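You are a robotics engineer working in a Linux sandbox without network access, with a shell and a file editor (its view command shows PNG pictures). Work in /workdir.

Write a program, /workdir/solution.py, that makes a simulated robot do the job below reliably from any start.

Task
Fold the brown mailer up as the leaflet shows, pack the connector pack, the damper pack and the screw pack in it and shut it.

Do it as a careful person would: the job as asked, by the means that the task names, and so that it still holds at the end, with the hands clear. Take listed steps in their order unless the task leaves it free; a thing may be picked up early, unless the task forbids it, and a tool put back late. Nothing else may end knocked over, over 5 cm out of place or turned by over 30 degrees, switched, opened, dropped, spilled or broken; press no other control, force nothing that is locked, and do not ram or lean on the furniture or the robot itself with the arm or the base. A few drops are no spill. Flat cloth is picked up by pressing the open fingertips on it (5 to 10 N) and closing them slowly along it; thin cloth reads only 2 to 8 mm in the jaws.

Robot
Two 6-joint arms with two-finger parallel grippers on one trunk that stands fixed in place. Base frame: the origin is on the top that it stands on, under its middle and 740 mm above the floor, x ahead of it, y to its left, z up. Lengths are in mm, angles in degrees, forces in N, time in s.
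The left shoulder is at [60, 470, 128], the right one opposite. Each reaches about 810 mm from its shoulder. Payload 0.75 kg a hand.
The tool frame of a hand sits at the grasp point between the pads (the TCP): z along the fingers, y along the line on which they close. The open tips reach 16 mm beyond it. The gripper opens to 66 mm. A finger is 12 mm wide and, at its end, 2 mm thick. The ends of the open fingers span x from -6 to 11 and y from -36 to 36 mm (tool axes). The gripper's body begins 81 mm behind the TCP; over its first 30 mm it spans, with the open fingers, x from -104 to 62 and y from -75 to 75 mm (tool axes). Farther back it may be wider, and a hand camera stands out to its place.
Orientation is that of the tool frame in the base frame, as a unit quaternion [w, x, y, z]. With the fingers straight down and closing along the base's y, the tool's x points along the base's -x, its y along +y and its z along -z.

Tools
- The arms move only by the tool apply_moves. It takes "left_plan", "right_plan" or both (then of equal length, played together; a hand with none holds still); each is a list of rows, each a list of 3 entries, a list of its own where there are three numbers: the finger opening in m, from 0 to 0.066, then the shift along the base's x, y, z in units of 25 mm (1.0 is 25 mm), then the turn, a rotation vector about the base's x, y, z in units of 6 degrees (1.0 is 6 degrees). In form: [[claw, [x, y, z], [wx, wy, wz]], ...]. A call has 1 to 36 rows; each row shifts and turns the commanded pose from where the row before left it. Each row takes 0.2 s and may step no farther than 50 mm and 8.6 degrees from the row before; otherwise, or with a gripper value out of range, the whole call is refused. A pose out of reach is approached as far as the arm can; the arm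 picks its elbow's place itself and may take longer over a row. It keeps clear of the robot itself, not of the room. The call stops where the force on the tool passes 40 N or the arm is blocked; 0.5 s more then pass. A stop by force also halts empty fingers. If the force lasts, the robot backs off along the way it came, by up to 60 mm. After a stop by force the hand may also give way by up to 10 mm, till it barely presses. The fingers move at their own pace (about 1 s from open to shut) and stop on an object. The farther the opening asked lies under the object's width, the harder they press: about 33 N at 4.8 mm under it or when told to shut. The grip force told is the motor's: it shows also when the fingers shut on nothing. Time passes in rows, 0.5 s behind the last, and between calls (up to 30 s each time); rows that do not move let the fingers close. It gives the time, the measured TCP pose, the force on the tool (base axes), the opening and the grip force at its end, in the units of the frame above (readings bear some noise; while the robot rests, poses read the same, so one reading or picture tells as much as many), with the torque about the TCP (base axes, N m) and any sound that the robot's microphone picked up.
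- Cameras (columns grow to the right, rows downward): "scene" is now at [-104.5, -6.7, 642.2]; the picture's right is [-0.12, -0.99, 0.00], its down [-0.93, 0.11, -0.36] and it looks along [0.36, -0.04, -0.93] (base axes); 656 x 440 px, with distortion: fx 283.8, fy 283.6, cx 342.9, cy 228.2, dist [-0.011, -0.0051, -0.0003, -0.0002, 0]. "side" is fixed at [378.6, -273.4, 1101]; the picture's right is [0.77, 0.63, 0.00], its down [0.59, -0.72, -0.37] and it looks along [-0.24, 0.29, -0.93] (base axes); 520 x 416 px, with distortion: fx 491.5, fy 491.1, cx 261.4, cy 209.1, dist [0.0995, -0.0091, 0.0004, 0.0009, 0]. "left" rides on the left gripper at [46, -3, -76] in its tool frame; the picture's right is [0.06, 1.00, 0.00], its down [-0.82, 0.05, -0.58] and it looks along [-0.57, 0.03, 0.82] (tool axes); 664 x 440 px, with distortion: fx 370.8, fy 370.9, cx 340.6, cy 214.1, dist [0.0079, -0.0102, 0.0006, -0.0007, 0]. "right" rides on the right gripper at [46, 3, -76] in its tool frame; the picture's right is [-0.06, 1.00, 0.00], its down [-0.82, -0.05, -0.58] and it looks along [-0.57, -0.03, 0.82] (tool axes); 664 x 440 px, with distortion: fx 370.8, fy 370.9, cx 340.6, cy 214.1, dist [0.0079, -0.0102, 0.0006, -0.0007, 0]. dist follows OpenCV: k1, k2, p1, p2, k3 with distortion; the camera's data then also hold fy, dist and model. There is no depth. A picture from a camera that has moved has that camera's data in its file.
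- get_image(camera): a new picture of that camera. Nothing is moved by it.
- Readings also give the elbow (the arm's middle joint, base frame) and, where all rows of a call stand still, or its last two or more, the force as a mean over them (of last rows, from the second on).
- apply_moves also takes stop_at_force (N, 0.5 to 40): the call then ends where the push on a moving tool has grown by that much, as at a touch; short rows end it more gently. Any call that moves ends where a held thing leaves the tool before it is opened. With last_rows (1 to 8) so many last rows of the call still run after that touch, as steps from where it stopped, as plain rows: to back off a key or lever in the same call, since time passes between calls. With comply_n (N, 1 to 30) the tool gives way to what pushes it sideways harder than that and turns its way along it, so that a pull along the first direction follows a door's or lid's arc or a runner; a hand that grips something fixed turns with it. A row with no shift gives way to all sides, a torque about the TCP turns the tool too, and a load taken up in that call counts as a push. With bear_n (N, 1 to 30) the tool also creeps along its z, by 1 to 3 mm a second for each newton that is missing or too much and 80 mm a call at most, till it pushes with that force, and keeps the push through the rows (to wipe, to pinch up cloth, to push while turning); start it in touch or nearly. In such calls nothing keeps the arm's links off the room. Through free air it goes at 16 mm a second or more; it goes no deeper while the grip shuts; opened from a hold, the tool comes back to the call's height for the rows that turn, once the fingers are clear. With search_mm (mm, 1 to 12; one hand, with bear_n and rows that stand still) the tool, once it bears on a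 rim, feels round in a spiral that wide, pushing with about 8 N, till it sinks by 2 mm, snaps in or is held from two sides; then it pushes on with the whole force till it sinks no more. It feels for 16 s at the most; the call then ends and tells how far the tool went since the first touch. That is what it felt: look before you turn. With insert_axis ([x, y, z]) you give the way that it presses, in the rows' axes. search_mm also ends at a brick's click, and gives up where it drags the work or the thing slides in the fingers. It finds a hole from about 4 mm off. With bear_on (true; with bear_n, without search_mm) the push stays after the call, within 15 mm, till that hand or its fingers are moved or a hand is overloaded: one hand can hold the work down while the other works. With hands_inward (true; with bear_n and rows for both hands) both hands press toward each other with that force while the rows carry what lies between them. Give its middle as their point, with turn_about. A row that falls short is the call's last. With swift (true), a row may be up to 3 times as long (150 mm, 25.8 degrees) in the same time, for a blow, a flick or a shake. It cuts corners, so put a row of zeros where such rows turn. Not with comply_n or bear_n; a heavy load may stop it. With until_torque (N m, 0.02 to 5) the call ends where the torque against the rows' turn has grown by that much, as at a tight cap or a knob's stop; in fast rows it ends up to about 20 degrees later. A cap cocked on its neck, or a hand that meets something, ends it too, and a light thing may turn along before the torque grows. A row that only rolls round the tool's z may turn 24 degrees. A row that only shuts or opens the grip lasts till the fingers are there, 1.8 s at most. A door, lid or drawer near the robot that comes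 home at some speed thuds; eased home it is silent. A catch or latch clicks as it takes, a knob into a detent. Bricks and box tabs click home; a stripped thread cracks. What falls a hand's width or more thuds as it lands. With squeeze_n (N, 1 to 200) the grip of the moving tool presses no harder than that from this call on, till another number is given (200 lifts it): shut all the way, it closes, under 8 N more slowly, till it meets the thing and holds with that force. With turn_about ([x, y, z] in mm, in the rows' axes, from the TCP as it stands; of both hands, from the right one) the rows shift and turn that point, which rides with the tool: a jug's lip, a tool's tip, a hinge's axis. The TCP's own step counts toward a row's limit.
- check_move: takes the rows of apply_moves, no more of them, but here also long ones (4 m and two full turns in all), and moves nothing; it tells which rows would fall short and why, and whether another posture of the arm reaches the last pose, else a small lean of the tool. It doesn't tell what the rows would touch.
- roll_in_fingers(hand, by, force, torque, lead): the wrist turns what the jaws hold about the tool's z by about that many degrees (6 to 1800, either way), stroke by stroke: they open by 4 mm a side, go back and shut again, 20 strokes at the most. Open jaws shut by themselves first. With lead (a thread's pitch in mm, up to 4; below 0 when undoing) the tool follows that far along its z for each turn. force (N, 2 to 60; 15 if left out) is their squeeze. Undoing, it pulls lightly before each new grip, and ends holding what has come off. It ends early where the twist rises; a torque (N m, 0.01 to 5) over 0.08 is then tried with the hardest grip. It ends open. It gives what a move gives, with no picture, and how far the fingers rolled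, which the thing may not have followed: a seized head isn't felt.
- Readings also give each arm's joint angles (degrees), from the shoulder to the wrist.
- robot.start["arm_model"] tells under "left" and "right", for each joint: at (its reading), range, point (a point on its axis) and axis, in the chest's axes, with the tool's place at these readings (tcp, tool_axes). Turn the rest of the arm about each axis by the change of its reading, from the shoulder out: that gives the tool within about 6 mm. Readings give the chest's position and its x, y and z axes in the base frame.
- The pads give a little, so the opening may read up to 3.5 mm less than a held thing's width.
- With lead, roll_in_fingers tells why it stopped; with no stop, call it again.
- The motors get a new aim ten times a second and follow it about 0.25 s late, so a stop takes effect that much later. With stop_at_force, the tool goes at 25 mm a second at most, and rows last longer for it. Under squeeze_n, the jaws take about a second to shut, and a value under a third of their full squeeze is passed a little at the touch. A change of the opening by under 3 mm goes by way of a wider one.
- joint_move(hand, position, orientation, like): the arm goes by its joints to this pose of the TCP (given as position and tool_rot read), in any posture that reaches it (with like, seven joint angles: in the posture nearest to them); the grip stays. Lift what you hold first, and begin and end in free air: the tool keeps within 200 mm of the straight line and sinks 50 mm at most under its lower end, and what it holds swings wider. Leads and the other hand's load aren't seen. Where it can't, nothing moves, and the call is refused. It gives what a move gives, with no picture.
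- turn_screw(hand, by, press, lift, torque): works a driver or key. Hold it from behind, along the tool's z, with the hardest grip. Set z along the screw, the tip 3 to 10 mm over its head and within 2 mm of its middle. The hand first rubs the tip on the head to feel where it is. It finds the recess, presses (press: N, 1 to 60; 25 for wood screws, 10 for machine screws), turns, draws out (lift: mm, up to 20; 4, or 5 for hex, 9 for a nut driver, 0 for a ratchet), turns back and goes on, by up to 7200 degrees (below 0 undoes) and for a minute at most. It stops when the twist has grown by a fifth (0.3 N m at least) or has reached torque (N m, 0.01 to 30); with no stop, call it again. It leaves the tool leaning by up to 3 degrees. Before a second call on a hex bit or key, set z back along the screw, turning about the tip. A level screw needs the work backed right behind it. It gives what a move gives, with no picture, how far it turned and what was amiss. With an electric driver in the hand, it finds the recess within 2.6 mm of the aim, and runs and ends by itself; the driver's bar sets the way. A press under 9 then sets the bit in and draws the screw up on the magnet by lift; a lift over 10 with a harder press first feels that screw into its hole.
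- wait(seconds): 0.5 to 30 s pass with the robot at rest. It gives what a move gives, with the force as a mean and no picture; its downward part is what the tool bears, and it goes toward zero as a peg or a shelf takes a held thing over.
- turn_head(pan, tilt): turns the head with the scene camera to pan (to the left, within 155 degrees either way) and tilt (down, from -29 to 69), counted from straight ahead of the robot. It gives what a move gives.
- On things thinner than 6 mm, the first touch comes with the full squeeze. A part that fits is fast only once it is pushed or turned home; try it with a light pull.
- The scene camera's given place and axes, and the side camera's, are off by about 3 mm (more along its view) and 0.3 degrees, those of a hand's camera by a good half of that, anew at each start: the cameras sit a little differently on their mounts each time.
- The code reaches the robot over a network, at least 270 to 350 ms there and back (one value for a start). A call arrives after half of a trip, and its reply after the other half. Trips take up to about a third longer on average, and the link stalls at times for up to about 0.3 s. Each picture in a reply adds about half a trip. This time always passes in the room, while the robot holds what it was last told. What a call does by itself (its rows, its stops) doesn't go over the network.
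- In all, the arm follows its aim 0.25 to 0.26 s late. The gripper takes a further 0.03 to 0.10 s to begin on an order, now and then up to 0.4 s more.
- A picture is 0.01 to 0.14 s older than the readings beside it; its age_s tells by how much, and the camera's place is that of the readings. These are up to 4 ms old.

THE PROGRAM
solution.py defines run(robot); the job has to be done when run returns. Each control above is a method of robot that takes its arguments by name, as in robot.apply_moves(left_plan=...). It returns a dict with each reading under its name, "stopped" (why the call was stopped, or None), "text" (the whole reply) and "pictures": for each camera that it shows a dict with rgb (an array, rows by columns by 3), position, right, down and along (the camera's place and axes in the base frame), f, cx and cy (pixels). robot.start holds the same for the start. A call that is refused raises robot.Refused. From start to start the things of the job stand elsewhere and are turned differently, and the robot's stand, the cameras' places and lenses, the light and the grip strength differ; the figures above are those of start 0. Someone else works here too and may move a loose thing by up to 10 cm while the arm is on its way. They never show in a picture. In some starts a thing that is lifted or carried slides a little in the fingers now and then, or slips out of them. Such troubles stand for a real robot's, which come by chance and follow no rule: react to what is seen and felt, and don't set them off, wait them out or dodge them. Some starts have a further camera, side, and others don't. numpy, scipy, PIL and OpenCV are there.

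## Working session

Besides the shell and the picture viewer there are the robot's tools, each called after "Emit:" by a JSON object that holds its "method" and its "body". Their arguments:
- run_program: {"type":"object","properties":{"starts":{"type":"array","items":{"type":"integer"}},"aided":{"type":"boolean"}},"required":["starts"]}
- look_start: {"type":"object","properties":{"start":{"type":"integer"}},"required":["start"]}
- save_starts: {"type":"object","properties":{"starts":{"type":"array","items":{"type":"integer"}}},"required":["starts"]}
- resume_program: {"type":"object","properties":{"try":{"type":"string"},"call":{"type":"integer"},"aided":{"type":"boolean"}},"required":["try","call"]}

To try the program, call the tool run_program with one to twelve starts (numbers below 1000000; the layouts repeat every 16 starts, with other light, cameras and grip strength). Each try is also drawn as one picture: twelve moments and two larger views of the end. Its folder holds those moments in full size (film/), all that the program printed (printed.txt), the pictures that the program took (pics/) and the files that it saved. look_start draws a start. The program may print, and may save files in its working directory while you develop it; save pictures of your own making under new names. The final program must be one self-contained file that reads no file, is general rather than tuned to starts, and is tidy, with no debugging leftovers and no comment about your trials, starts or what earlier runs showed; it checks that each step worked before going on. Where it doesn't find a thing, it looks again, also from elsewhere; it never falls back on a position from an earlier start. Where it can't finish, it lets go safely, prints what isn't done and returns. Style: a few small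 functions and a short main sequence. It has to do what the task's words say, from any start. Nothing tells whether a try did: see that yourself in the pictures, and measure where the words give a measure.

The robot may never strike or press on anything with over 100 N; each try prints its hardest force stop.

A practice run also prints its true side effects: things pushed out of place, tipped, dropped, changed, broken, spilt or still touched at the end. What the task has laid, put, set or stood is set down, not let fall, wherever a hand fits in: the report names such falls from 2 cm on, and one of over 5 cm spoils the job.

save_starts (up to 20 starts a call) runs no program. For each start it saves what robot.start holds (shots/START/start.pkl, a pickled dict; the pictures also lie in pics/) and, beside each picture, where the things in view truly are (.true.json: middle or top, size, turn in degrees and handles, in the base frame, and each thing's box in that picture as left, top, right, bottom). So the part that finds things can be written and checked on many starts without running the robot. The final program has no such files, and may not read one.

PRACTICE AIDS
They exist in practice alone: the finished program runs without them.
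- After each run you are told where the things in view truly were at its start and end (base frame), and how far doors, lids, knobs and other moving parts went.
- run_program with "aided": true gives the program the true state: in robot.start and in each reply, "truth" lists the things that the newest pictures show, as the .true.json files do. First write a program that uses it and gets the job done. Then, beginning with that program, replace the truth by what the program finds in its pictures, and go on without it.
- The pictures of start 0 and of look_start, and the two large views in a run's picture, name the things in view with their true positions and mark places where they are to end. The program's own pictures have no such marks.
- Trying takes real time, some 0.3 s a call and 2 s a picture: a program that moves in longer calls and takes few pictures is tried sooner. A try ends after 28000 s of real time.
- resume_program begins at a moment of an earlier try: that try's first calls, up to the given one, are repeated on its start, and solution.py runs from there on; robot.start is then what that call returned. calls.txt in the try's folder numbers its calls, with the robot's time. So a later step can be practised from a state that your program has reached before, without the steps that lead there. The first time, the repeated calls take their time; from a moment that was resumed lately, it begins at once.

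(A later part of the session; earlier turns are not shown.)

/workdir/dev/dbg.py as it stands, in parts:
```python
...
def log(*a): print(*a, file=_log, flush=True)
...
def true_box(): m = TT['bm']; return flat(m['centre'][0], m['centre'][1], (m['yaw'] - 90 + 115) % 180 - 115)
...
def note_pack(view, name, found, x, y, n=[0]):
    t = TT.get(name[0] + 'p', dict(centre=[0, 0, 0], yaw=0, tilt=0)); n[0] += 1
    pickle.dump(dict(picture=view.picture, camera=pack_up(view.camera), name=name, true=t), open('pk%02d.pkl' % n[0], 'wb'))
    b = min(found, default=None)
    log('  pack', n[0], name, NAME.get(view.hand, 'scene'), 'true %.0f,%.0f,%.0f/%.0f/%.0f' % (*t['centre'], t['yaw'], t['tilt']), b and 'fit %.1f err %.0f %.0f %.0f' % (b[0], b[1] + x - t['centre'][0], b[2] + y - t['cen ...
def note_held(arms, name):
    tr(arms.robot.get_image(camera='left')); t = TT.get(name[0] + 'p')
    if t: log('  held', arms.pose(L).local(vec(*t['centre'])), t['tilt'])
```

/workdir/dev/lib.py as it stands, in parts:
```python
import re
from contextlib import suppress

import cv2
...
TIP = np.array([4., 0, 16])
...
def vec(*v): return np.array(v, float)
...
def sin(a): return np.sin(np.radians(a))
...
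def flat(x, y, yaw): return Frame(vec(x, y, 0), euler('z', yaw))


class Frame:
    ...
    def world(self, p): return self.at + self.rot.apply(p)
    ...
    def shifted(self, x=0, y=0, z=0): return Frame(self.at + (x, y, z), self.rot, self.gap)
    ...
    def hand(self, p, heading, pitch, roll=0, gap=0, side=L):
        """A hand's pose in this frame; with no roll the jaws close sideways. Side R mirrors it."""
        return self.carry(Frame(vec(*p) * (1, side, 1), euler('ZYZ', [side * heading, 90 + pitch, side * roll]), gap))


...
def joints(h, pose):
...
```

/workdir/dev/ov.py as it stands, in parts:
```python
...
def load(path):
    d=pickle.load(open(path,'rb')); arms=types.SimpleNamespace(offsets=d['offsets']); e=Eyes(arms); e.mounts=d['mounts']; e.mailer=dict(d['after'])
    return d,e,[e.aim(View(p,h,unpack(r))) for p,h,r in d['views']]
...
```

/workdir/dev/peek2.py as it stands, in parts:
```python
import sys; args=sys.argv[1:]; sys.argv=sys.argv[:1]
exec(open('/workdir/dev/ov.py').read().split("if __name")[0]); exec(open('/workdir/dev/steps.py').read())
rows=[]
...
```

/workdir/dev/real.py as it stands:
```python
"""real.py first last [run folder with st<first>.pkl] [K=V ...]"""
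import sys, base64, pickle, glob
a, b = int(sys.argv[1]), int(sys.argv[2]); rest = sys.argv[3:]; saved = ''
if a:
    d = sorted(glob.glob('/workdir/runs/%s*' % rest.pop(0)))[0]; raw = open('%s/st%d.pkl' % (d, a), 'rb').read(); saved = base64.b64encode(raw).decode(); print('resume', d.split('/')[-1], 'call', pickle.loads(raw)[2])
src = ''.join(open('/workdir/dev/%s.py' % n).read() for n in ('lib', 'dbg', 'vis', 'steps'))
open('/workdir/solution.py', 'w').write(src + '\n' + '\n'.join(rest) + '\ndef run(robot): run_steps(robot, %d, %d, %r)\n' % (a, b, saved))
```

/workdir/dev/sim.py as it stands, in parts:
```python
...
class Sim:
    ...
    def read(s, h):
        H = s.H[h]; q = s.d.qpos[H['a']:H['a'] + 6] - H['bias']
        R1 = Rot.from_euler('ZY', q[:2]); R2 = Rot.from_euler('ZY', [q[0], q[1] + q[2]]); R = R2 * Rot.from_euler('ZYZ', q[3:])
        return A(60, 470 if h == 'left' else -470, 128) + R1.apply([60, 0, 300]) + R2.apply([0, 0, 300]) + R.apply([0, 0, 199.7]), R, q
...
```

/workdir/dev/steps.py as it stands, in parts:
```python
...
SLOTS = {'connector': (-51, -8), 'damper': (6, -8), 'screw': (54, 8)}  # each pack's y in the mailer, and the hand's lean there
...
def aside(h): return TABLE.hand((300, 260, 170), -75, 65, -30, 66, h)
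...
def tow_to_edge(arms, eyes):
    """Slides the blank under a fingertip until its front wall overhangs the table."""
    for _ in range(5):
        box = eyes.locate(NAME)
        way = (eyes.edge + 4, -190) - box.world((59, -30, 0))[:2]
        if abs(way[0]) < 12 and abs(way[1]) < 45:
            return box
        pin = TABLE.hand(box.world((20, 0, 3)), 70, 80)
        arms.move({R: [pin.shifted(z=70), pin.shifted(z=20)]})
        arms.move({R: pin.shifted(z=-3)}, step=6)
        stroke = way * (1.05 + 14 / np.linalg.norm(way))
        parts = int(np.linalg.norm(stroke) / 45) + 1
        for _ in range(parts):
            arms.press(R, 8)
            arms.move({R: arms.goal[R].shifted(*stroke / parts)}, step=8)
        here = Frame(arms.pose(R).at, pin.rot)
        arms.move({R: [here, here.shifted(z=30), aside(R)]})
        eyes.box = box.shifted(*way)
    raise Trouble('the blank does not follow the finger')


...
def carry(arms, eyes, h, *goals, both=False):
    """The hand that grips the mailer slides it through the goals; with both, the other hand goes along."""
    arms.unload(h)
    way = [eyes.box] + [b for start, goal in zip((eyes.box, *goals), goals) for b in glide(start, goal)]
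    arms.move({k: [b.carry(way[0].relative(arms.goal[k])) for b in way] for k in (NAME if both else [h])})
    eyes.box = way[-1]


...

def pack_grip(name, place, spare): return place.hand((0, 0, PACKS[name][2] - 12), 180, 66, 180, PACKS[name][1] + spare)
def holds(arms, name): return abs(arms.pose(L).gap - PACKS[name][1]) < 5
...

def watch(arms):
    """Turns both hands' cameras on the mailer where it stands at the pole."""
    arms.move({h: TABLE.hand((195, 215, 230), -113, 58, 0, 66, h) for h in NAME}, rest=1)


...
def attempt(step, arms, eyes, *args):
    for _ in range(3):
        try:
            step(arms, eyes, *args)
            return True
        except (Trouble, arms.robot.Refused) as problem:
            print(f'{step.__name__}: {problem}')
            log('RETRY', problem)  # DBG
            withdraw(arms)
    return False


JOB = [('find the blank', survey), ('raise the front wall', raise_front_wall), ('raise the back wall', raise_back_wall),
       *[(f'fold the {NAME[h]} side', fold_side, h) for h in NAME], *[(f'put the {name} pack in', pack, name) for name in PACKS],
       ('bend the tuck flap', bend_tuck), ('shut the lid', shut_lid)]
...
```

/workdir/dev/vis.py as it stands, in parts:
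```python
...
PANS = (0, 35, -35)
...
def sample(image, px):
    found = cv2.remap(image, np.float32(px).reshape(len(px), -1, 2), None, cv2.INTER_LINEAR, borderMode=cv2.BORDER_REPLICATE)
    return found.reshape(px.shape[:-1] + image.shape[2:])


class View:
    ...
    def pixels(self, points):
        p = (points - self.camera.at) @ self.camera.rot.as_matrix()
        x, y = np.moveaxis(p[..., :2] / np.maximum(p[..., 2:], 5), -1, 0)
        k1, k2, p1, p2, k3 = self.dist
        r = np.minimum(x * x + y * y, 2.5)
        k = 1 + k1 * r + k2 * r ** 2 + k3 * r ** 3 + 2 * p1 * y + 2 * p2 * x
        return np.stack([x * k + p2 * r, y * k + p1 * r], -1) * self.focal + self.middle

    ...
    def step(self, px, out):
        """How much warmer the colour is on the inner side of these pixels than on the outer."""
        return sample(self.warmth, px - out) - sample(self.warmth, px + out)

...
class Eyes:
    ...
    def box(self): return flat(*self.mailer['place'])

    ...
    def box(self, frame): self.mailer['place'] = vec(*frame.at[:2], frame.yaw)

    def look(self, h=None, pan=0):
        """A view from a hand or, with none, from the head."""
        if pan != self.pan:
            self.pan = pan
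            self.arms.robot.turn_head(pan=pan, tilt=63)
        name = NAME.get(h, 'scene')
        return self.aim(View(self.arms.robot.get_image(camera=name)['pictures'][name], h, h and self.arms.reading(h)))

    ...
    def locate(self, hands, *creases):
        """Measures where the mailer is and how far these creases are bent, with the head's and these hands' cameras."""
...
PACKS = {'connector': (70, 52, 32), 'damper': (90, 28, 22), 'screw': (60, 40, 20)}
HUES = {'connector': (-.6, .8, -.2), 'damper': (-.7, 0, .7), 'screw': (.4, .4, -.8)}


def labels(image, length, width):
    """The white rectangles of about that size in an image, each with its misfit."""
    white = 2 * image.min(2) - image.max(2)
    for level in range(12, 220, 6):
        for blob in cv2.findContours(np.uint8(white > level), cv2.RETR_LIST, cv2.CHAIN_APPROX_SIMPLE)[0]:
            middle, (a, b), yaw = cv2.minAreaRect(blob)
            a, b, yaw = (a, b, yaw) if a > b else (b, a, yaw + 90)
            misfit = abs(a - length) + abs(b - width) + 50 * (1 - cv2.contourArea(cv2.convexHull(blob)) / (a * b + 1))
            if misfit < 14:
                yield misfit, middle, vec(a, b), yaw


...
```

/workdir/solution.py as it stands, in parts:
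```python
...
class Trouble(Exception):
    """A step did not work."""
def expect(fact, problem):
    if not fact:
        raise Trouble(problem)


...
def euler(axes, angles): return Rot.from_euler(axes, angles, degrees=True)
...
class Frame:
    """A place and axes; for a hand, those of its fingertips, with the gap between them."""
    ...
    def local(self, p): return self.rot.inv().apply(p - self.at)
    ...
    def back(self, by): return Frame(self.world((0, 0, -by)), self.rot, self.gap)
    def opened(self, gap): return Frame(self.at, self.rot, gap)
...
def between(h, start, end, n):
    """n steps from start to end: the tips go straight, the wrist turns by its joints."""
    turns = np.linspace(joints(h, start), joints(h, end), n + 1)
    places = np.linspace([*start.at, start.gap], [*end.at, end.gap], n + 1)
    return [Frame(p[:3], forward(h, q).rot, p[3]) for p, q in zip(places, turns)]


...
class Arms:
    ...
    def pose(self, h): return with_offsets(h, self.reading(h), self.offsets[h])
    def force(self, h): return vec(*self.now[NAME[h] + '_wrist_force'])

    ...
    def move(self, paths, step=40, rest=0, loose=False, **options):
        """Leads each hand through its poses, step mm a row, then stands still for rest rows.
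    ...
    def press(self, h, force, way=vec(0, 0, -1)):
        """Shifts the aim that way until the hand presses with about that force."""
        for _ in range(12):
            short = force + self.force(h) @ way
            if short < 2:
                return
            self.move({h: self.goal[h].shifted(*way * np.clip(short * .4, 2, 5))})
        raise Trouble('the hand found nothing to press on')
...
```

```bash
cd /workdir/runs; for d in 0[4-7]*_start*; do [ -f $d/log.txt ] || continue; n=$(grep -c '^== [567] ' $d/log.txt); [ $n -gt 0 ] || continue; o=$(sed -n '/^== 5/,/^== 8/p' $d/log.txt | grep -E -A1 '^== [567]|left the tool;|RETRY' | grep -vE '^--' | awk '/^== [567]/{printf "[%s] ", $5} /!! stopped/{s=$5; getline; printf "SLIP row %s at %s %s %s; ", s, $2, $3, $4} /^RETRY/{if ($0 !~ /left the tool/) printf "%s; ", substr($0,7,40)}'); h=$(grep ' held \[' $d/log.txt | awk '{printf "%s ", $NF}'); echo "$d $o tilt $h"; done | cut -c1-220
```

```text
040_start1  tilt 
041_start14  tilt 
043_start14  tilt 
045_start14  tilt 
046_start21 [connector] [damper] the pack is not found from near; [screw]  tilt 7 8 9 
046_start24 [connector] [damper] [screw]  tilt 7 8 8 
048_start17 [connector] [damper] [screw] a pose is out of reach; a pose is out of reach; a pose is out of reach;  tilt 7 8 
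048_start18 [connector] [damper] [screw]  tilt 7 8 8 
048_start26 [connector] [damper] [screw]  tilt 8 8 8 
049_start17  tilt 
050_start17  tilt 37 
051_start29 [connector] [damper] [screw]  tilt 8 8 8 
051_start32 [connector] [damper] [screw]  tilt 8 8 8 
051_start35 [connector] [damper] [screw]  tilt 8 8 8 
051_start36 [connector] [damper] [screw]  tilt 8 8 8 
051_start38 [connector] [damper] [screw]  tilt 7 8 8 
051_start39 [connector] [damper] [screw]  tilt 7 8 9 
051_start41 [connector] [damper] [screw]  tilt 7 8 8 
051_start43 [connector] [damper] [screw]  tilt 8 8 8 
051_start44 [connector] [damper] SLIP row 17 at l(73 124 111); [screw]  tilt 8 8 8 
051_start45 [connector] [damper] SLIP row 8 at l(174 230 105); [screw]  tilt 9 8 8 
051_start46 [connector] [damper] [screw]  tilt 8 8 8 
051_start47 [connector] [damper] [screw]  tilt 8 8 8 
056_start47 [151] [158] [195] SLIP row 3 at r(10 -93 23);  tilt 
059_start48 [connector] [damper] [screw]  tilt 8 8 8 
059_start49 [connector] [damper] [screw]  tilt 8 8 35 
059_start50 [connector] [damper] [screw]  tilt 8 8 8 
059_start51 [connector] [damper] [screw]  tilt 8 8 8 
059_start52 [connector] [damper] [screw]  tilt 8 8 8 
059_start54 [connector] [damper] [screw]  tilt 8 8 8 
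059_start55 [connector] [damper] [screw]  tilt 7 8 9 
059_start56 [connector] [damper] [screw]  tilt 7 8 8 
059_start57 [connector] [damper] [screw]  tilt 8 8 8 
059_start58 [connector] [damper] [screw]  tilt 8 8 7 
059_start59 [connector] [damper] [screw]  tilt 7 8 8 
065_start47 [158] [185]  tilt 
067_start47 [connector] [damper] [screw]  tilt 8 8 8 
067_start51 [connector] [damper] [screw]  tilt 8 8 8 
067_start53 [connector] [damper] [screw]  tilt 7 8 8 
067_start60 [connector] [damper] [screw]  tilt 8 8 8 
067_start62 [connector] [damper] [screw]  tilt 8 8 8 
067_start63 [connector] [damper] [screw]  tilt 7 8 8 
067_start64 [connector] [damper] the fingers missed the pack; [screw]  tilt 7 8 8 
067_start66 [connector] [damper] [screw]  tilt 8 8 8 
067_start68 [connector] [damper] [screw]  tilt 8 8 8 
067_start70 [connector] [damper] [screw]  tilt 8 8 8 
072_start53 [connector] [damper] [screw]  tilt 7 8 8 
072_start61 [connector] [damper] [screw]  tilt 8 8 8 
072_start65 [connector] [damper] [screw]  tilt 8 8 33 
072_start67 [connector] [damper] [screw] the fingers missed the pack;  tilt 8 8 8 
072_start69 [connector] [damper] [screw]  tilt 8 7 8 
072_start71 [connector] [damper] SLIP row 18 at l(91 138 111); the pack is not to be seen; a pose is out of reach;  tilt 8 
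072_start72 [connector] stopped in row 9 (left hand): the force ; [damper] [screw]  tilt 8 8 8 
072_start73 [connector] SLIP row 14 at l(99 200 117); stopped in row 10 (left hand): the force; [damper] [screw] the fingers missed the pack;  tilt 8 7 8 
072_start74 [connector] [damper] [screw]  tilt 8 8 8 
072_start75 [connector] [damper] [screw]  tilt 8 8 8 
```

```bash
cd /workdir/dev; cat pk.py; python - <<'E'
import pickle, cv2, numpy as np, glob
ims=[]
d=pickle.load(open('/workdir/runs/072_start71/pk08.pkl','rb')); im=d['picture']['rgb']
big=cv2.resize(im[190:350,150:430],None,fx=4,fy=4,interpolation=cv2.INTER_CUBIC)
cv2.imwrite('/tmp/a.png',big[...,::-1])
fs=sorted(glob.glob('/workdir/runs/0[5-7]*/pk01.pkl'))
seen=set(); 
for f in fs:
    s=f.split('start')[1].split('/')[0]
    if s in seen: continue
    seen.add(s); d=pickle.load(open(f,'rb')); im=np.ascontiguousarray(d['picture']['rgb'][190:350,140:300]); cv2.putText(im,s,(2,12),0,.4,(255,0,0)); ims.append(im)
while len(ims)%10: ims.append(ims[0]*0)
cv2.imwrite('/tmp/b.png',np.vstack([np.hstack(ims[i:i+10]) for i in range(0,len(ims),10)])[...,::-1])
E
```

```text
"""pk.py files: pack finder on logged views"""
import sys, os, json, glob, time; files = [os.path.abspath(f) for f in sys.argv[1:]]; os.chdir('/workdir/dev')
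exec(''.join(open(n + '.py').read() for n in ('lib', 'dbg', 'vis')))
def note_pack(v, n, f, *a): global F; F = f
ims = []
for f in files:
    d = pickle.load(open(f, 'rb')); v = View(d['picture']); v.camera = unpack(d['camera']); t = d['true']; scene = v.camera.at[2] > 500
    b = find_pack(v, d['name'], *((140, 200, 300) if scene else (*t['centre'][:2], 90)))
    print(f.split('runs/')[1][:-4], d['name'][0], 'z%.0f' % v.camera.at[2], b and '%d fit %.1f (%.0f %.0f %.0f)' % (b.at[2], min(F)[0], *(b.at[:2] - t['centre'][:2]), (b.yaw - t['yaw'] + 90) % 180 - 90))
    if not b or os.environ.get('ALL'): ims.append(cv2.resize(np.uint8(v.picture['rgb'])[..., ::-1], (400, 265), interpolation=cv2.INTER_AREA))
if ims: ims = ims[:9]; ims += [0 * ims[0]] * (-len(ims) % 3); cv2.imwrite('/workdir/m0.png', np.vstack([np.hstack(ims[i:i + 3]) for i in range(0, len(ims), 3)]))
```

View /tmp/a.png

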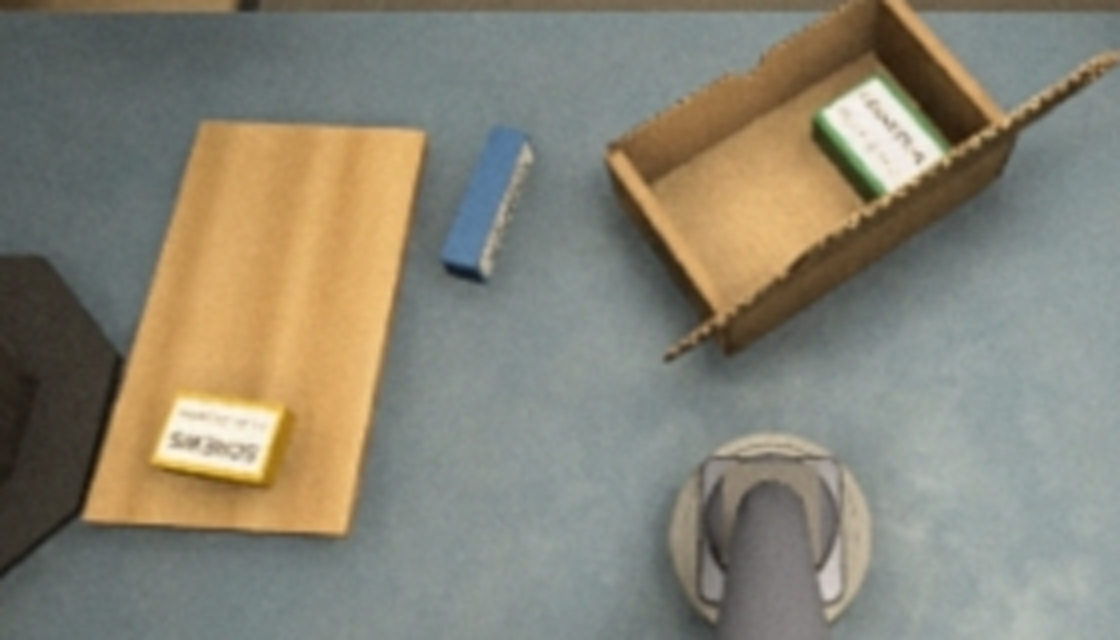

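View /tmp/b.png

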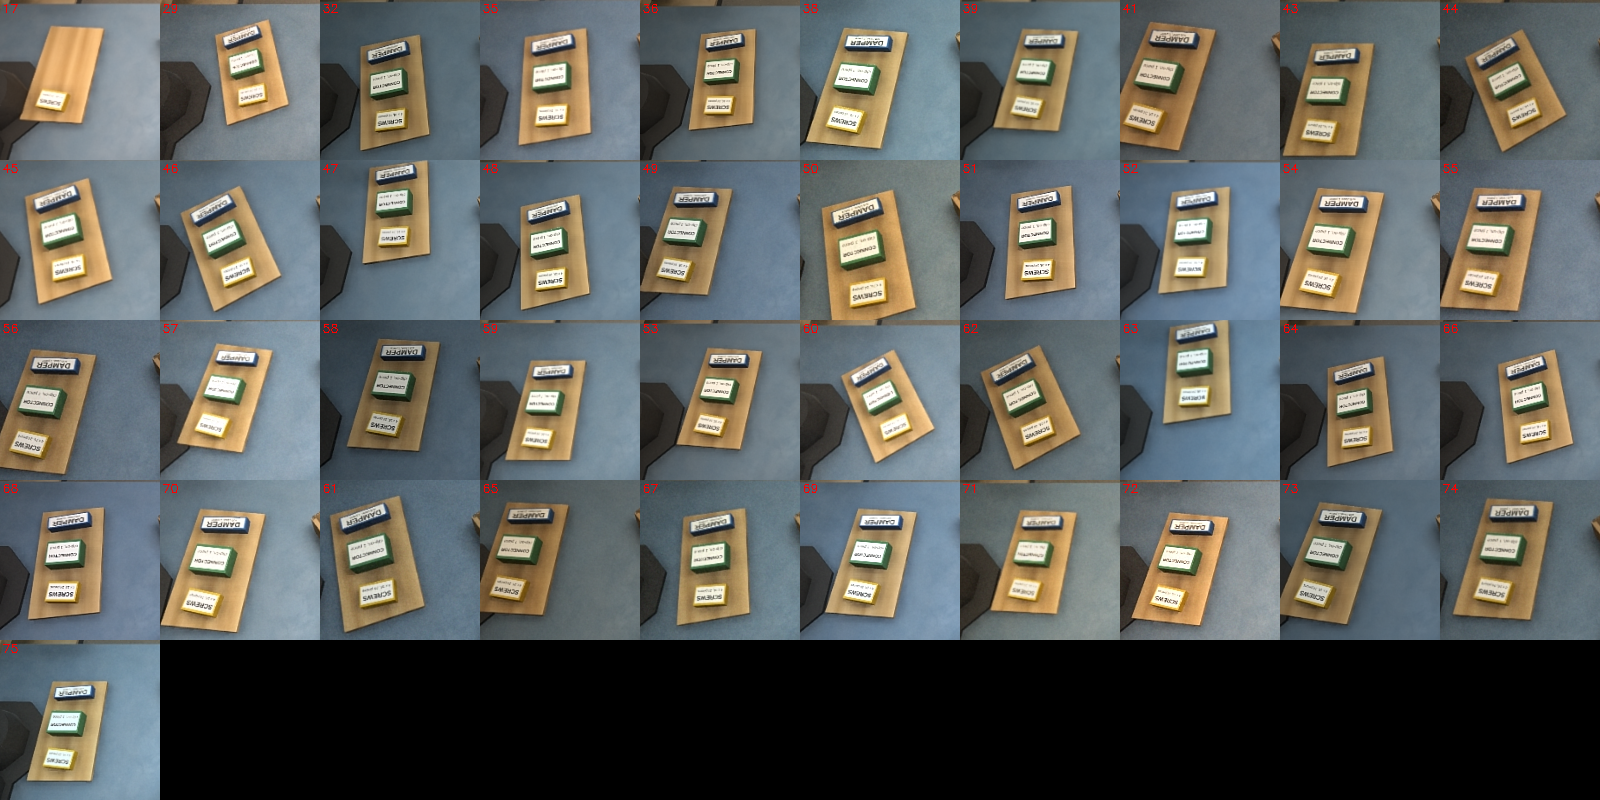

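```bash
cd /workdir/runs; for d in 051_start44 051_start45 067_start64 072_start67 072_start72 046_start21 059_start49 072_start65; do echo "-- $d"; sed -n '/^== 5/,/^== 8/p' $d/log.txt | grep -E 'scene true|RETRY|held \[' | cut -c1-110; done;  sed -n '/^== 5/,/^== 6/p' 072_start72/log.txt | head -14 | cut -c1-150
```

```text
-- 051_start44
  pack 1 connector scene true 119,284,28/121/0 fit 2.3 err 6 -0 -0
  held [-0.4  1.4  8.8] 8
  pack 5 damper scene true 186,326,23/126/0 fit 3.4 err 5 -1 1
RETRY stopped in row 17 (left hand): the held thing left the tool; the commanded pose is now the measured one
  pack 8 damper scene true 194,191,11/-177/0 fit 2.7 err -0 -2 0
  held [2.2 1.2 1.1] 8
  pack 12 screw scene true 53,242,22/116/0 fit 2.4 err 5 0 1
  held [3.3 1.3 0. ] 8
-- 051_start45
  pack 1 connector scene true 148,281,28/108/0 fit 2.5 err 3 1 0
  held [-7.9 -0.9  6.8] 9
  pack 5 damper scene true 223,308,23/113/0 fit 2.9 err 3 -0 0
RETRY stopped in row 8 (left hand): the held thing left the tool; the commanded pose is now the measured one
  pack 8 damper scene true 224,308,23/113/0 fit 2.7 err 3 0 0
  held [-5.5 -0.9  1.5] 8
  pack 12 screw scene true 74,255,22/103/0 fit 3.4 err 2 1 -0
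  held [-4.4 -2.2  0.9] 8
-- 067_start64
  pack 1 connector scene true 107,291,28/103/0 fit 2.1 err 2 -3 -0
  held [ 0.7 -0.1  5.6] 7
  pack 5 damper scene true 183,309,23/108/0 fit 2.0 err 3 -2 -0
RETRY the fingers missed the pack
  pack 8 damper scene true 130,293,23/107/0 fit 2.1 err 3 -2 0
  held [ 1.1 -0.9  0.3] 8
  pack 12 screw scene true 30,272,22/98/0 fit 3.0 err 3 -1 0
  held [ 0.3  0.1 -0.7] 8
-- 072_start67
  pack 1 connector scene true 126,269,28/99/0 fit 2.1 err -5 -2 0
  held [-2.4 -1.3  8.1] 8
  pack 5 damper scene true 204,283,23/104/0 fit 1.9 err -6 -2 1
  held [-1.  -2.1  0.6] 8
  pack 9 screw scene true 48,256,22/94/0 fit 3.6 err -4 -3 1
RETRY the fingers missed the pack
  pack 12 screw scene true 116,251,22/94/0 fit 3.1 err -5 -2 1
  held [-0.7 -1.2 -0.3] 8
-- 072_start72
  pack 1 connector scene true 123,302,28/83/0 fit 2.4 err 0 -1 1
RETRY stopped in row 9 (left hand): the force on the tool changed by as much as was asked; the commanded pose 
  pack 4 connector scene true 135,276,28/83/0 fit 2.3 err 1 -1 1
  held [0.6 0.7 8. ] 8
  pack 8 damper scene true 201,294,23/88/0 fit 1.9 err 0 -0 0
  held [ 2.4 -0.3  1.3] 8
  pack 12 screw scene true 44,310,22/78/0 fit 3.6 err 1 -2 1
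  held [ 1.5 -0.1  0.4] 8
-- 046_start21
  pack 1 connector scene true 135,282,28/85/0 fit 1.7 floor 12 err -8 -3 0
  held [-10.1  -6.3   1.1] 7
  pack 5 damper scene true 214,276,23/90/0 fit 2.3 floor 1 err -4 3 0
  pack 8 damper scene true 214,276,23/90/0 fit 2.3 floor 1 err -4 3 0
  pack 12 damper scene true 214,276,23/90/0 fit 2.3 floor 1 err -4 3 0
  pack 15 damper scene true 214,276,23/90/0 fit 1.8 floor 12 err -10 -2 0
RETRY the pack is not found from near
  pack 17 damper scene true 214,276,23/90/0 fit 2.5 floor 12 err -10 -2 0
  held [-8.1 -6.  -3.3] 8
  pack 21 screw scene true 56,288,22/80/0 fit 2.6 floor 12 err -7 -3 -0
  held [-9.  -6.4 -6.5] 9
-- 059_start49
  pack 1 connector scene true 141,334,28/86/0 fit 2.8 err -0 -4 -1
  held [-6.9  0.6  4.9] 8
  pack 5 damper scene true 220,330,23/91/0 fit 2.2 err -0 -3 -0
  held [-4.8  0.7 -0. ] 8
  pack 9 screw scene true 62,338,22/81/0 fit 3.3 err 0 -3 0
  held [-8.1  0.5 -2.4] 35
-- 072_start65
  pack 1 connector scene true 141,334,28/86/0 fit 2.5 err 2 -5 0
  held [-4.9  0.2  4.1] 8
  pack 5 damper scene true 220,330,23/91/0 fit 2.5 err 1 -6 0
  held [-1.5  0.3 -1.3] 8
  pack 9 screw scene true 62,338,22/81/0 fit 3.4 err 3 -4 -0
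  held [-8.   0.1  1.8] 33
== 5 put the connector pack in call 214 Lbe=90 Lfe=90 Liw=86 Low=90 Lwt=93 Rbe=90 Rfe=90 Riw=86 Row=90 Rwt=93 bw=88 fw=87 lid=-14 box=210,-21,2/35/0
403 l(233 180 167) e(-2 2 -3) r1 F(0 -2 -1) g66 | 
  pack 1 connector scene true 123,302,28/83/0 fit 2.4 err 0 -1 1
406 l(115 314 134) e(1 0 0) r0 F(0 0 0) g66 | 
  pack 2 connector left true 123,302,28/83/0 fit 3.9 err -2 0 1
408 l(114 317 114) e(1 1 0) r0 F(0 -1 2) g66 | 
  pack 3 connector left true 123,302,28/83/0 fit 3.5 err -1 1 1
   !! stopped in row 9 (left hand): the force on the tool changed by as much as was asked; the commanded pose now lies on the row's line, as far along
413 l(115 317 46) e(1 1 27) r1 F(-1 -1 3) g66 | 
RETRY stopped in row 9 (left hand): the force on the tool changed by as much as was asked; the commanded pose now lies on the row's line, as far along
414 l(115 317 46) e(0 0 0) r0 F(-3 -2 3) g66 | 
416 l(100 301 98) e(1 2 -1) r0 F(0 -1 -2) g66 | 
418 l(99 302 149) e(1 3 -1) r1 F(0 -1 -2) g66 | 
421 l(236 180 170) e(1 2 0) r1 F(2 -2 0) g66 | 
```

```bash
cd /workdir/runs; sed -n '/^== 7/,/^== 8/p' 072_start65/log.txt | cut -c1-150; grep -h -E '^  pack [0-9]+ ' 05[19]*/log.txt 067*/log.txt 072*/log.txt | awk '$7=="fit"{k=$4; b=int($8); c[k" "b]++} $7=="None"{c[$4" none"]++} END{for(k in c) print k, c[k]}' | sort -k1,1 -k2,2n | tr '\n' ';'
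```

```text
== 7 put the screw pack in call 258 Lbe=90 Lfe=90 Liw=86 Low=90 Lwt=93 Rbe=90 Rfe=90 Riw=86 Row=90 Rwt=93 bw=89 fw=87 lid=-14 box=217,-16,2/36/0
483 l(228 175 170) e(-1 0 0) r0 F(0 -2 0) g66 | 
  pack 9 screw scene true 62,338,22/81/0 fit 3.4 err 3 -4 -0
487 l(82 372 121) e(-1 -1 -1) r0 F(0 0 1) g66 | 
  pack 10 screw left true 62,338,22/81/0 fit 1.9 err 1 -4 -0
488 l(80 375 101) e(-1 1 -1) r0 F(0 0 2) g66 | 
  pack 11 screw left true 62,338,22/81/0 fit 1.9 err 0 -4 -0
493 l(81 376 19) e(0 2 0) r0 F(-1 1 1) g52 | 
494 l(82 375 16) e(1 1 0) r0 F(0 0 2) g52 | 
496 l(82 375 15) e(1 1 2) r0 F(0 -1 18) g52 | 
  floor [ 62.4 334.2  13. ]
497 l(82 375 22) e(1 1 1) r0 F(1 1 -1) g52 | 
500 l(81 374 23) e(0 0 2) r0 F(0 0 0) g39 | 
  see 24 [215.  -20.9  36.4] err [-2.  -4.9  0.4] q 0.95 0.63
507 l(-11 51 85) e(-3 1 2) r0 F(1 -1 1) g39 | 
  held [-8.   0.1  1.8] 33
509 l(-10 50 34) e(-2 0 3) r0 F(0 0 2) g39 | 
511 l(-7 51 31) e(-1 -1 10) r1 F(3 2 11) g39 | box=218,-18,2/37/0
512 l(-4 52 26) e(0 -3 13) r1 F(4 1 15) g39 | box=217,-22,2/36/0
514 l(-3 49 21) e(0 -3 8) r1 F(1 -1 10) g44 | box=215,-19,2/37/0
516 l(-3 50 71) e(1 0 -2) r0 F(0 0 -2) g45 | box=215,-18,2/37/0 tabR(90.6 1.4)
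518 l(8 25 94) e(0 1 -1) r0 F(0 -5 -1) g66 | 
  pack 12 screw left true 187,24,13/-147/0 fit 4.1 err -0 -6 1
522 l(235 171 170) e(-1 0 0) r0 F(1 -3 2) g66 | 
== 8 bend the tuck flap call 281 Lbe=90 Lfe=90 Liw=86 Low=90 Lwt=93 Rbe=90 Rfe=90 Riw=86 Row=90 Rwt=93 bw=89 fw=87 lid=-14 box=215,-18,2/37/0
left 1 54;left 2 98;left 3 66;left 4 34;left 5 63;left 6 57;left 7 22;left 8 5;scene 0 1;scene none 3;scene 1 21;scene 2 71;scene 3 41;scene 4 1;scene 7 1;scene 13 1;
```

```bash
cd /workdir/dev; ALL=1 python pk.py ../runs/072_start65/pk{02,03,04,06,07,08,10,11,12}.pkl
```

```text
072_start65/pk02 c z232 9 fit 4.4 (0 -5 -1)
072_start65/pk03 c z210 9 fit 4.0 (0 -5 -1)
072_start65/pk04 c z191 9 fit 5.2 (-4 -1 -1)
072_start65/pk06 d z221 9 fit 5.7 (0 -6 -1)
072_start65/pk07 d z201 9 fit 6.5 (-0 -7 -1)
072_start65/pk08 d z193 9 fit 4.2 (-1 -3 -0)
072_start65/pk10 s z218 9 fit 2.0 (0 -4 -0)
072_start65/pk11 s z198 9 fit 2.0 (0 -4 -0)
072_start65/pk12 s z190 9 fit 4.0 (-0 -6 1)
```

View /workdir/m0.png

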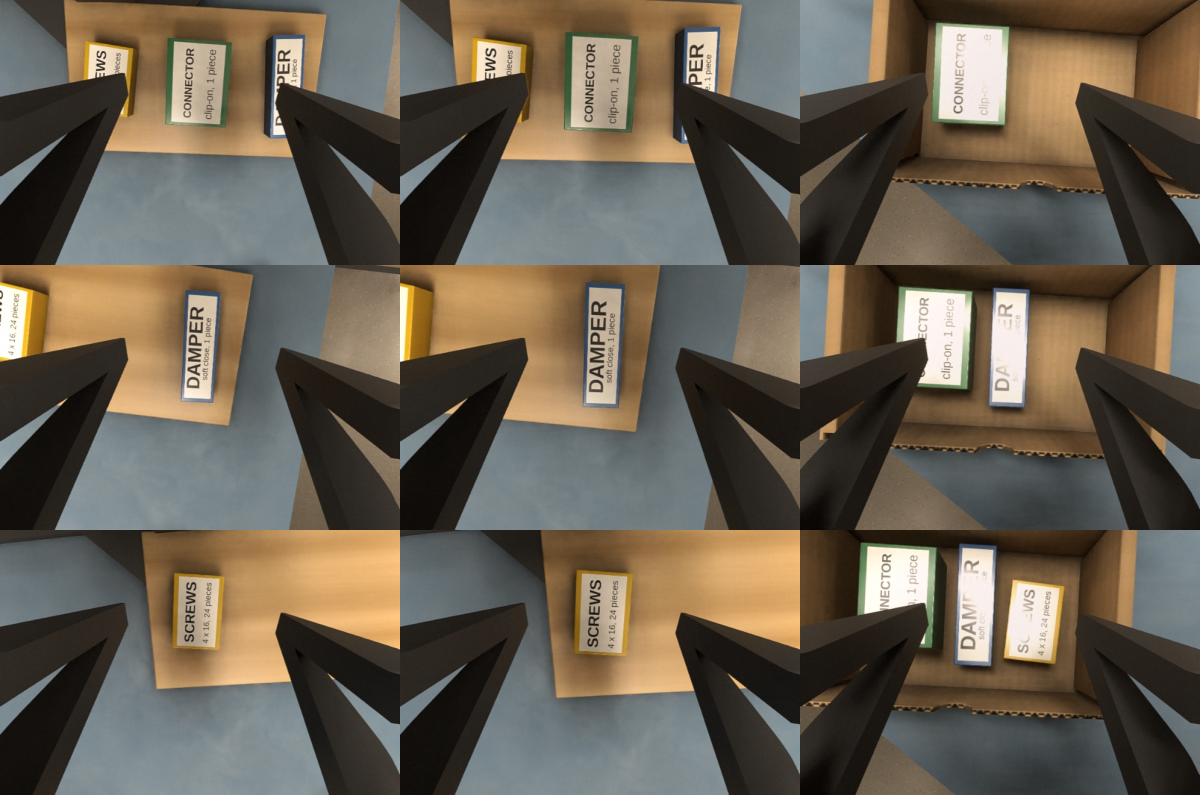

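```bash
cd /workdir/dev; cp vis.py vis4.py; python - <<'E'
v = open('vis.py').read()
i = v.index("def labels(image")
v = v[:i] + '''def tint(image, name): return image / (image.sum(2, keepdims=True) + 30) @ HUES[name]


def rectangles(masks, length, width):
    """The patches in these masks as rectangles, each with its misfit to that size."""
    for mask in masks:
        for blob in cv2.findContours(np.uint8(mask), cv2.RETR_LIST, cv2.CHAIN_APPROX_SIMPLE)[0]:
            middle, (a, b), yaw = cv2.minAreaRect(blob)
            a, b, yaw = (a, b, yaw) if a > b else (b, a, yaw + 90)
            yield abs(a - length) + abs(b - width) + 50 * (1 - cv2.contourArea(cv2.convexHull(blob)) / (a * b + 1)), middle, vec(a, b), yaw


def labels(image, name):
    """The white patches in an image that have the size of the pack's label and its colour around them."""
    def patch(margin):
        corners = np.int32(cv2.boxPoints((middle, tuple(size + margin), yaw)).round())
        return cv2.fillConvexPoly(np.zeros(white.shape, np.uint8), corners, 1) > 0
    white, colour, (length, width, _) = 2 * image.min(2) - image.max(2), tint(image, name), PACKS[name]
    for misfit, middle, size, yaw in rectangles((white > level for level in range(12, 220, 6)), .93 * length, .85 * width):
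        if misfit < 12 and np.percentile(colour[patch(5) & ~patch(-1)], 92) > np.median(colour[patch(-4)]) + .025:
            yield misfit, *middle, yaw


def bare_faces(image, name, width, sides):
    """The patches that stand out in the pack's colour and have the size of a face, give or take its visible sides."""
    colour, length = tint(image, name), PACKS[name][0]
    ground, peak = np.sort(colour, None)[[-4 * length * width, -length * width // 2]]
    for misfit, middle, _, yaw in rectangles((colour > level for level in np.arange(ground + .025, peak, .01)), length + sides / 2, width + sides / 2):
        if misfit < 14 + sides:
            yield misfit + 12, *middle, yaw


def find_pack(view, name, x, y, far):
    """The pack as it lies within far mm of (x, y), label up or overturned; None if it is not seen."""
    def plan(height): return sample(view.rgb, view.pixels(np.dstack([x + columns, y + rows, np.full(rows.shape, 9 + height)])))
    (rows, columns), upright = np.mgrid[-far:far, -far:far], PACKS[name][1:]
    slant = np.linalg.norm(view.camera.at[:2] - (x, y)) / view.camera.at[2]
    found = [(*label, *upright) for label in labels(plan(upright[1]), name)]
    for width, height in (upright, upright[::-1]):
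        found += [(*face, width, height) for face in bare_faces(plan(height), name, width, slant * height)]
    note_pack(view, name, found, x - far, y - far)  # DBG
    if found:
        _, column, row, yaw, width, height = min(found)
        return Pack(flat(column, row, yaw).shifted(x - far, y - far, 9), width, height)
'''
v = v.replace("'screw': (.4, .4, -.8)}\n", "'screw': (.4, .4, -.8)}\nPack = namedtuple('Pack', 'place width height')\n")
open('vis.py', 'w').write(v)
l = open('lib.py').read().replace("import re\n", "import re\nfrom collections import namedtuple\n", 1); open('lib.py', 'w').write(l)
d = open('dbg.py').read().replace("b and 'fit %.1f err %.0f %.0f %.0f' % (b[0], b[1] + x - t['centre'][0], b[2] + y - t['centre'][1], (b[3] - t['yaw'] + 90) % 180 - 90))", "b and 'fit %.1f err %.0f %.0f %.0f w%d' % (b[0], b[1] + x - t['centre'][0], b[2] + y - t['centre'][1], (b[3] - t['yaw'] + 90) % 180 - 90, b[4]))").replace("name=name, true=t)", "name=name, true=t, corner=(x, y))"); open('dbg.py', 'w').write(d)
p = open('pk.py').read().replace("b and '%d fit %.1f (%.0f %.0f %.0f)' % (b.at[2], min(F)[0], *(b.at[:2] - t['centre'][:2]), (b.yaw - t['yaw'] + 90) % 180 - 90))", "'tilt %.0f' % t['tilt'], b and 'w%d fit %.1f (%.0f %.0f %.0f)' % (b.width, min(F)[0], *(b.place.at[:2] - t['centre'][:2]), (b.place.yaw - t['yaw'] + 90) % 180 - 90))"); open('pk.py', 'w').write(p)
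E
time python pk.py ../runs/072_start71/pk*.pkl
cat > /tmp/q.py <<'E'
import os; os.chdir('/workdir/dev')
exec(''.join(open(n + '.py').read() for n in ('lib', 'dbg', 'vis')))
for p in ((45,335),(60,260),(140,300),(220,330),(220,260),(60,170),(140,170),(220,170),(130,90),(180,25),(235,-62)):
    s=''
    for hd in range(0,300,15):
        bad=''
        for z in (10,125,150):
            q=joints(L,flat(*p,hd-180).hand((0,0,z),180,66,180))
            w=flat(*p,hd-180).hand((0,0,z),180,66,180).world(-TIP-(0,0,199.7))
            if q[1]*abs(sin(q[0]))<-30: bad='w'
            if q[4]<14 or q[4]>123: bad='4'
            if abs(q[3])>165: bad='3'
            if abs(q[5])>165: bad='5'
            if q[2]>168 or q[2]<30: bad='2'
            if np.hypot(*w[:2])<110: bad='p'
        s+=' %3s'%(bad or '.')
    print('%10s'%(p,),s)
print(' '*10,''.join(' %3d'%h for h in range(0,300,15)))
E
python /tmp/q.py
```

```text
072_start71/pk01 c z642 tilt 0 w52 fit 2.8 (5 -2 1)
072_start71/pk02 c z233 tilt 0 w52 fit 5.2 (2 -1 -0)
072_start71/pk03 c z214 tilt 0 w52 fit 5.4 (2 -1 0)
072_start71/pk04 c z196 tilt 0 w52 fit 6.8 (4 1 0)
072_start71/pk05 d z642 tilt 0 w28 fit 2.8 (4 -2 1)
072_start71/pk06 d z223 tilt 0 w28 fit 6.8 (4 -2 -1)
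072_start71/pk07 d z203 tilt 0 w28 fit 7.2 (4 -2 -1)
072_start71/pk08 d z642 tilt 90 w22 fit 19.7 (-3 -3 2)
072_start71/pk09 d z642 tilt 90 w22 fit 18.9 (-4 1 1)
072_start71/pk10 d z642 tilt 90 w22 fit 19.8 (-6 -8 3)
072_start71/pk11 d z642 tilt 90 w22 fit 20.0 (-3 -3 2)
 (45, 335)    .   .   .   .   .   .   .   .   .   .   .   w   w   w   w   w   w   w   w   w
 (60, 260)    .   .   .   .   .   .   .   .   .   .   .   .   .   .   .   w   w   w   5   w
(140, 300)    w   .   .   .   .   .   .   .   .   .   .   .   .   .   .   .   .   .   w   w
(220, 330)    w   w   .   .   .   .   .   .   .   .   .   .   .   .   .   .   .   .   .   .
(220, 260)    .   .   .   .   .   .   .   .   .   .   .   .   .   .   .   .   .   .   .   .
 (60, 170)    .   .   .   p   p   p   p   .   .   .   .   .   .   .   .   .   .   .   5   .
(140, 170)    .   .   .   .   .   .   .   .   .   .   .   .   .   .   .   .   .   .   .   5
(220, 170)    .   .   .   .   .   .   .   .   .   .   .   .   .   .   .   .   .   .   .   .
 (130, 90)    p   p   p   p   p   p   .   .   .   .   .   .   .   .   .   .   .   .   .   5
 (180, 25)    p   p   p   .   .   .   .   4   .   .   .   .   .   .   .   .   .   .   .   5
(235, -62)    .   2   2   2   2   2   2   2   2   2   2   2   2   2   .   .   .   .   .   5
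              0  15  30  45  60  75  90 105 120 135 150 165 180 195 210 225 240 255 270 285
real	0m2.217s
user	0m2.124s
sys	0m0.367s
```

```bash
cd /workdir/dev; python - <<'E'
s = open('steps.py').read()
i, j = s.index("def pack_grip("), s.index("def watch(")
s = s[:i] + '''def pack_grip(pack, spare=0): return pack.place.hand((0, 0, pack.height - 12), 180, 66, 180, pack.width + spare)
def holds(arms, pack): return abs(arms.pose(L).gap - pack.width) < 9
def in_slot(box, name, pack): return pack and all(abs(box.local(pack.place.at)[:2] - (0, SLOTS[name][0])) < (30, 14))


def look_in(arms, eyes, name):
    """The pack as it lies in the mailer, or None."""
    y = SLOTS[name][0] / 2
    above = eyes.box.hand((10, y, 95), 180, 55, 180, 66)
    arms.move({L: above}, step=20, rest=1)
    pack = find_pack(eyes.look(L), name, *eyes.box.world((0, y, 0))[:2], 110)
    arms.move({L: [above.back(50), aside(L)]})
    return pack


def spot(arms, eyes, name):
    arms.move({L: aside(L)})
    for pan in PANS:
        if pack := find_pack(eyes.look(pan=pan), name, 140, 200, 300):
            return pack
    pack = look_in(arms, eyes, name)
    expect(pack, 'the pack is not to be seen')
    return pack


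def approach(arms, eyes, name, pack):
    """Comes down over the pack until two looks from the hand agree on where it lies."""
    height = 105
    for _ in range(8):
        arms.move({L: pack_grip(pack).shifted(z=height).opened(66)}, rest=1)
        seen = find_pack(eyes.look(L), name, *pack.place.at[:2], 90)
        if seen and height < 100 and np.linalg.norm(seen.place.at - pack.place.at) < 5:
            return seen
        pack, height = (seen, 85) if seen else (spot(arms, eyes, name), 105)
    raise Trouble('the pack is not found from near')


def pick(arms, pack):
    """Feels on both sides of the pack for what it lies on, and grips it near its top."""
    grip = pack_grip(pack, 12)
    with suppress(Trouble):
        arms.move({L: [grip.shifted(z=28), grip.shifted(z=19 - grip.at[2])]}, step=10, stop_at_force=12)
    arms.press(L, 9)
    pack.place.at[2] = arms.pose(L).at[2] - 2
    log('  floor', pack.place.at)  # DBG
    arms.move({L: pack_grip(pack, 12)})
    arms.move({L: arms.goal[L].opened(0)}, rest=2)
    expect(holds(arms, pack), 'the fingers missed the pack')
    return pack._replace(width=arms.pose(L).gap)


def lay(arms, pack, *way):
    """Carries the held pack that way, sets it down at its place and lets go."""
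    down = pack_grip(pack, 6)
    arms.move({L: [p.opened(0) for p in (arms.goal[L].shifted(z=70), *way, down.shifted(z=70))]})
    note_held(arms)  # DBG
    for z in (28, 18, 8, 0):
        if arms.force(L)[2] < 12:
            arms.move({L: down.shifted(z=z).opened(0)}, step=10)
    arms.move({L: arms.goal[L].opened(down.gap)}, rest=2)
    arms.move({L: down.shifted(z=60)}, step=20)


def put_in(arms, eyes, name):
    pack = spot(arms, eyes, name)
    if in_slot(eyes.locate([R]), name, pack):
        return
    pack = pick(arms, approach(arms, eyes, name, pack))
    box, (y, lean) = eyes.locate([R]), SLOTS[name]
    laid = pack._replace(place=box.carry(Frame(vec(-3, y, 5), euler('x', lean))))
    try:
        lay(arms, laid, *[pack_grip(laid).shifted(*p) for p in box.rot.apply([(25, 140 - y, 100), (5, 0, 95)])])
    except Trouble:
        if holds(arms, pack):
            lay(arms, pack)
        raise
    pack = look_in(arms, eyes, name)
    expect(in_slot(eyes.locate([R]), name, pack), 'the pack does not lie where it was put')


''' + s[j:]
s = s.replace("pack in', pack, name)", "pack in', put_in, name)").replace("    for _ in range(3):\n        try:\n            step(", "    for _ in range(5):\n        try:\n            step(")
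open('steps.py', 'w').write(s)
v = open('vis.py').read()
v = v.replace("        return Pack(flat(column, row, yaw).shifted(x - far, y - far, 9), width, height)", "        handiest = np.interp(y - far + row, (100, 300), (10, -80))\n        return Pack(flat(column, row, (yaw - handiest + 90) % 180 - 90 + handiest).shifted(x - far, y - far, 9), width, height)")
open('vis.py', 'w').write(v)
d = open('dbg.py').read().replace("def note_held(arms, name):\n", "def note_held(arms):\n    name = LAST[0]\n").replace("; n[0] += 1\n", "; n[0] += 1; LAST[0] = name\n") + "LAST = [None]\n"
open('dbg.py', 'w').write(d)
E
cat > drop.py <<'E'
_lay, _done, _rng = lay, set(), np.random.default_rng()
def lay(arms, pack, *way):
    if LAST[0] in _done or not way: return _lay(arms, pack, *way)
    _done.add(LAST[0])
    path = [p.opened(0) for p in (arms.goal[L].shifted(z=70), *way, pack_grip(pack).shifted(z=40))]
    k = _rng.choice(3, p=ODDS); at = between(L, path[k], path[k + 1], 20)[_rng.integers(1, 21)]
    roll = _rng.choice([0, 0, 50, -50]) if k == 0 else 0
    arms.move({L: path[:k + 1] + [at]})
    if roll:
        axis = np.cross(at.rot.apply([0, 1, 0]), (0, 0, 1))
        with suppress(Trouble): arms.move({L: Frame(at.at, Rot.from_rotvec(axis * roll, degrees=True) * at.rot)})
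    arms.move({L: arms.goal[L].opened(66)}, rest=1)
    log('  DROP leg', k, 'roll', roll, eyes_box().local(at.at))
    if roll: arms.move({L: at.opened(66)})
    raise Trouble('test drop')
def eyes_box(): return true_box()
_in = in_slot
def in_slot(box, name, pack):
    if pack: log('  slot', box.local(pack.place.at)[:2] - (0, SLOTS[name][0]))
    return _in(box, name, pack)
ODDS = [.5, .42, .08]
E
python real.py 0 9 "SNAP=None" "$(cat drop.py)"; python -c "import ast;ast.parse(open('/workdir/solution.py').read())"
```

```text
(no output)
```

```bash
cd /workdir/dev; python real.py 5 7 072_start65 "SNAP=None" "$(cat drop.py)"
```

```text
resume 072_start65 call 212
```

Emit:
{"method": "resume_program", "body": {"try": "072_start65", "call": 212, "aided": true}}

```text
start 65: the program ran to its end; ended at 682 s after 179 calls; force stops 0; side effects: sp damper was dropped, not set down; damper pack was let fall 8 cm into its place; picture: runs/073_start65/film.png
truly, at the start (base frame, mm): brown mailer middle [180.0, -43.0, 2.0], turned 66.0 degrees; connector pack middle [141.0, 334.0, 28.0], turned 86.0 degrees; brown mailer inside top [177.0, -41.0, 3.0], turned 66.0 degrees; damper pack middle [220.0, 330.0, 23.0], turned 91.0 degrees; screw pack middle [62.0, 338.0, 22.0], turned 81.0 degrees; parts board middle [138.0, 334.0, 6.0], turned 87.0 degrees; brown mailer right inner wall middle [262.0, 139.0, 2.0], turned to 0.0 degrees (shut 90.0, open 0.0); brown mailer left front ear middle [212.0, -190.0, 2.0], turned to -0.0 degrees (shut 90.0, open 0.0); brown mailer right wall top middle [248.0, 107.0, 2.0], turned to 0.0 degrees (shut 90.0, open 0.0)
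truly, at the end (base frame, mm): brown mailer middle [224.0, -4.0, 2.0], turned 125.0 degrees; connector pack middle [258.0, -38.0, 19.0], turned -145.0 degrees; brown mailer inside top [221.0, -6.0, 3.0], turned 125.0 degrees; damper pack middle [165.0, 102.0, 11.0], turned -146.0 degrees; screw pack middle [62.0, 338.0, 22.0], turned 81.0 degrees; brown mailer left lid wing middle [225.0, -139.0, 120.0], turned to 0.6 degrees (shut 90.0, open 0.0); brown mailer left wall top middle [279.0, -81.0, 64.0], turned to 93.0 degrees (shut 90.0, open 0.0); brown mailer left back ear middle [252.0, -101.0, 32.0], turned to 89.5 degrees (shut 90.0, open 0.0); brown mailer left outer wall middle [281.0, -84.0, 33.0], turned to 89.6 degrees (shut 90.0, open 0.0); brown mailer left inner wall middle [277.0, -78.0, 33.0], turned to 86.3 degrees (shut 90.0, open 0.0); parts board middle [138.0, 334.0, 6.0], turned 87.0 degrees; brown mailer left front ear middle [307.0, -61.0, 33.0], turned to 89.5 degrees (shut 90.0, open 0.0); brown mailer right front ear middle [197.0, 94.0, 33.0], turned to 89.5 degrees (shut 90.0, open 0.0); brown mailer tuck flap middle [141.0, -63.0, 201.0], turned to 0.1 degrees (shut 90.0, open 0.0); brown mailer lid middle [161.0, -49.0, 119.0], turned to -15.5 degrees (shut 90.0, open 0.0); brown mailer right wall top middle [169.0, 74.0, 64.0], turned to 92.3 degrees (shut 90.0, open 0.0)
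truly, parts that move: brown mailer right inner wall turns from 90 (shut) to 0 (open) degrees: 0 at the start, 0 to 100.9 on the way, 87.1 at the end; brown mailer left front ear turns from 90 (shut) to 0 (open) degrees: -0 at the start, -1.3 to 161.8 on the way, 89.5 at the end; brown mailer right wall top turns from 90 (shut) to 0 (open) degrees: 0 at the start, 0 to 99.2 on the way, 92.3 at the end; brown mailer front wall turns from 90 (shut) to 0 (open) degrees: 0 at the start, 0 to 97.1 on the way, 86.8 at the end; brown mailer left wall top turns from 90 (shut) to 0 (open) degrees: 0 at the start, 0 to 99.1 on the way, 93 at the end; brown mailer left outer wall turns from 90 (shut) to 0 (open) degrees: -0 at the start, -0 to 90.4 on the way, 89.6 at the end; brown mailer left inner wall turns from 90 (shut) to 0 (open) degrees: 0 at the start, 0 to 110.5 on the way, 86.3 at the end; brown mailer right outer wall turns from 90 (shut) to 0 (open) degrees: -0 at the start, -0.8 to 90.5 on the way, 89.5 at the end
put_in: test drop
put_in: test drop
put_in: the fingers missed the pack
put_in: the fingers missed the pack
put_in: the fingers missed the pack
put_in: the fingers missed the pack
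```

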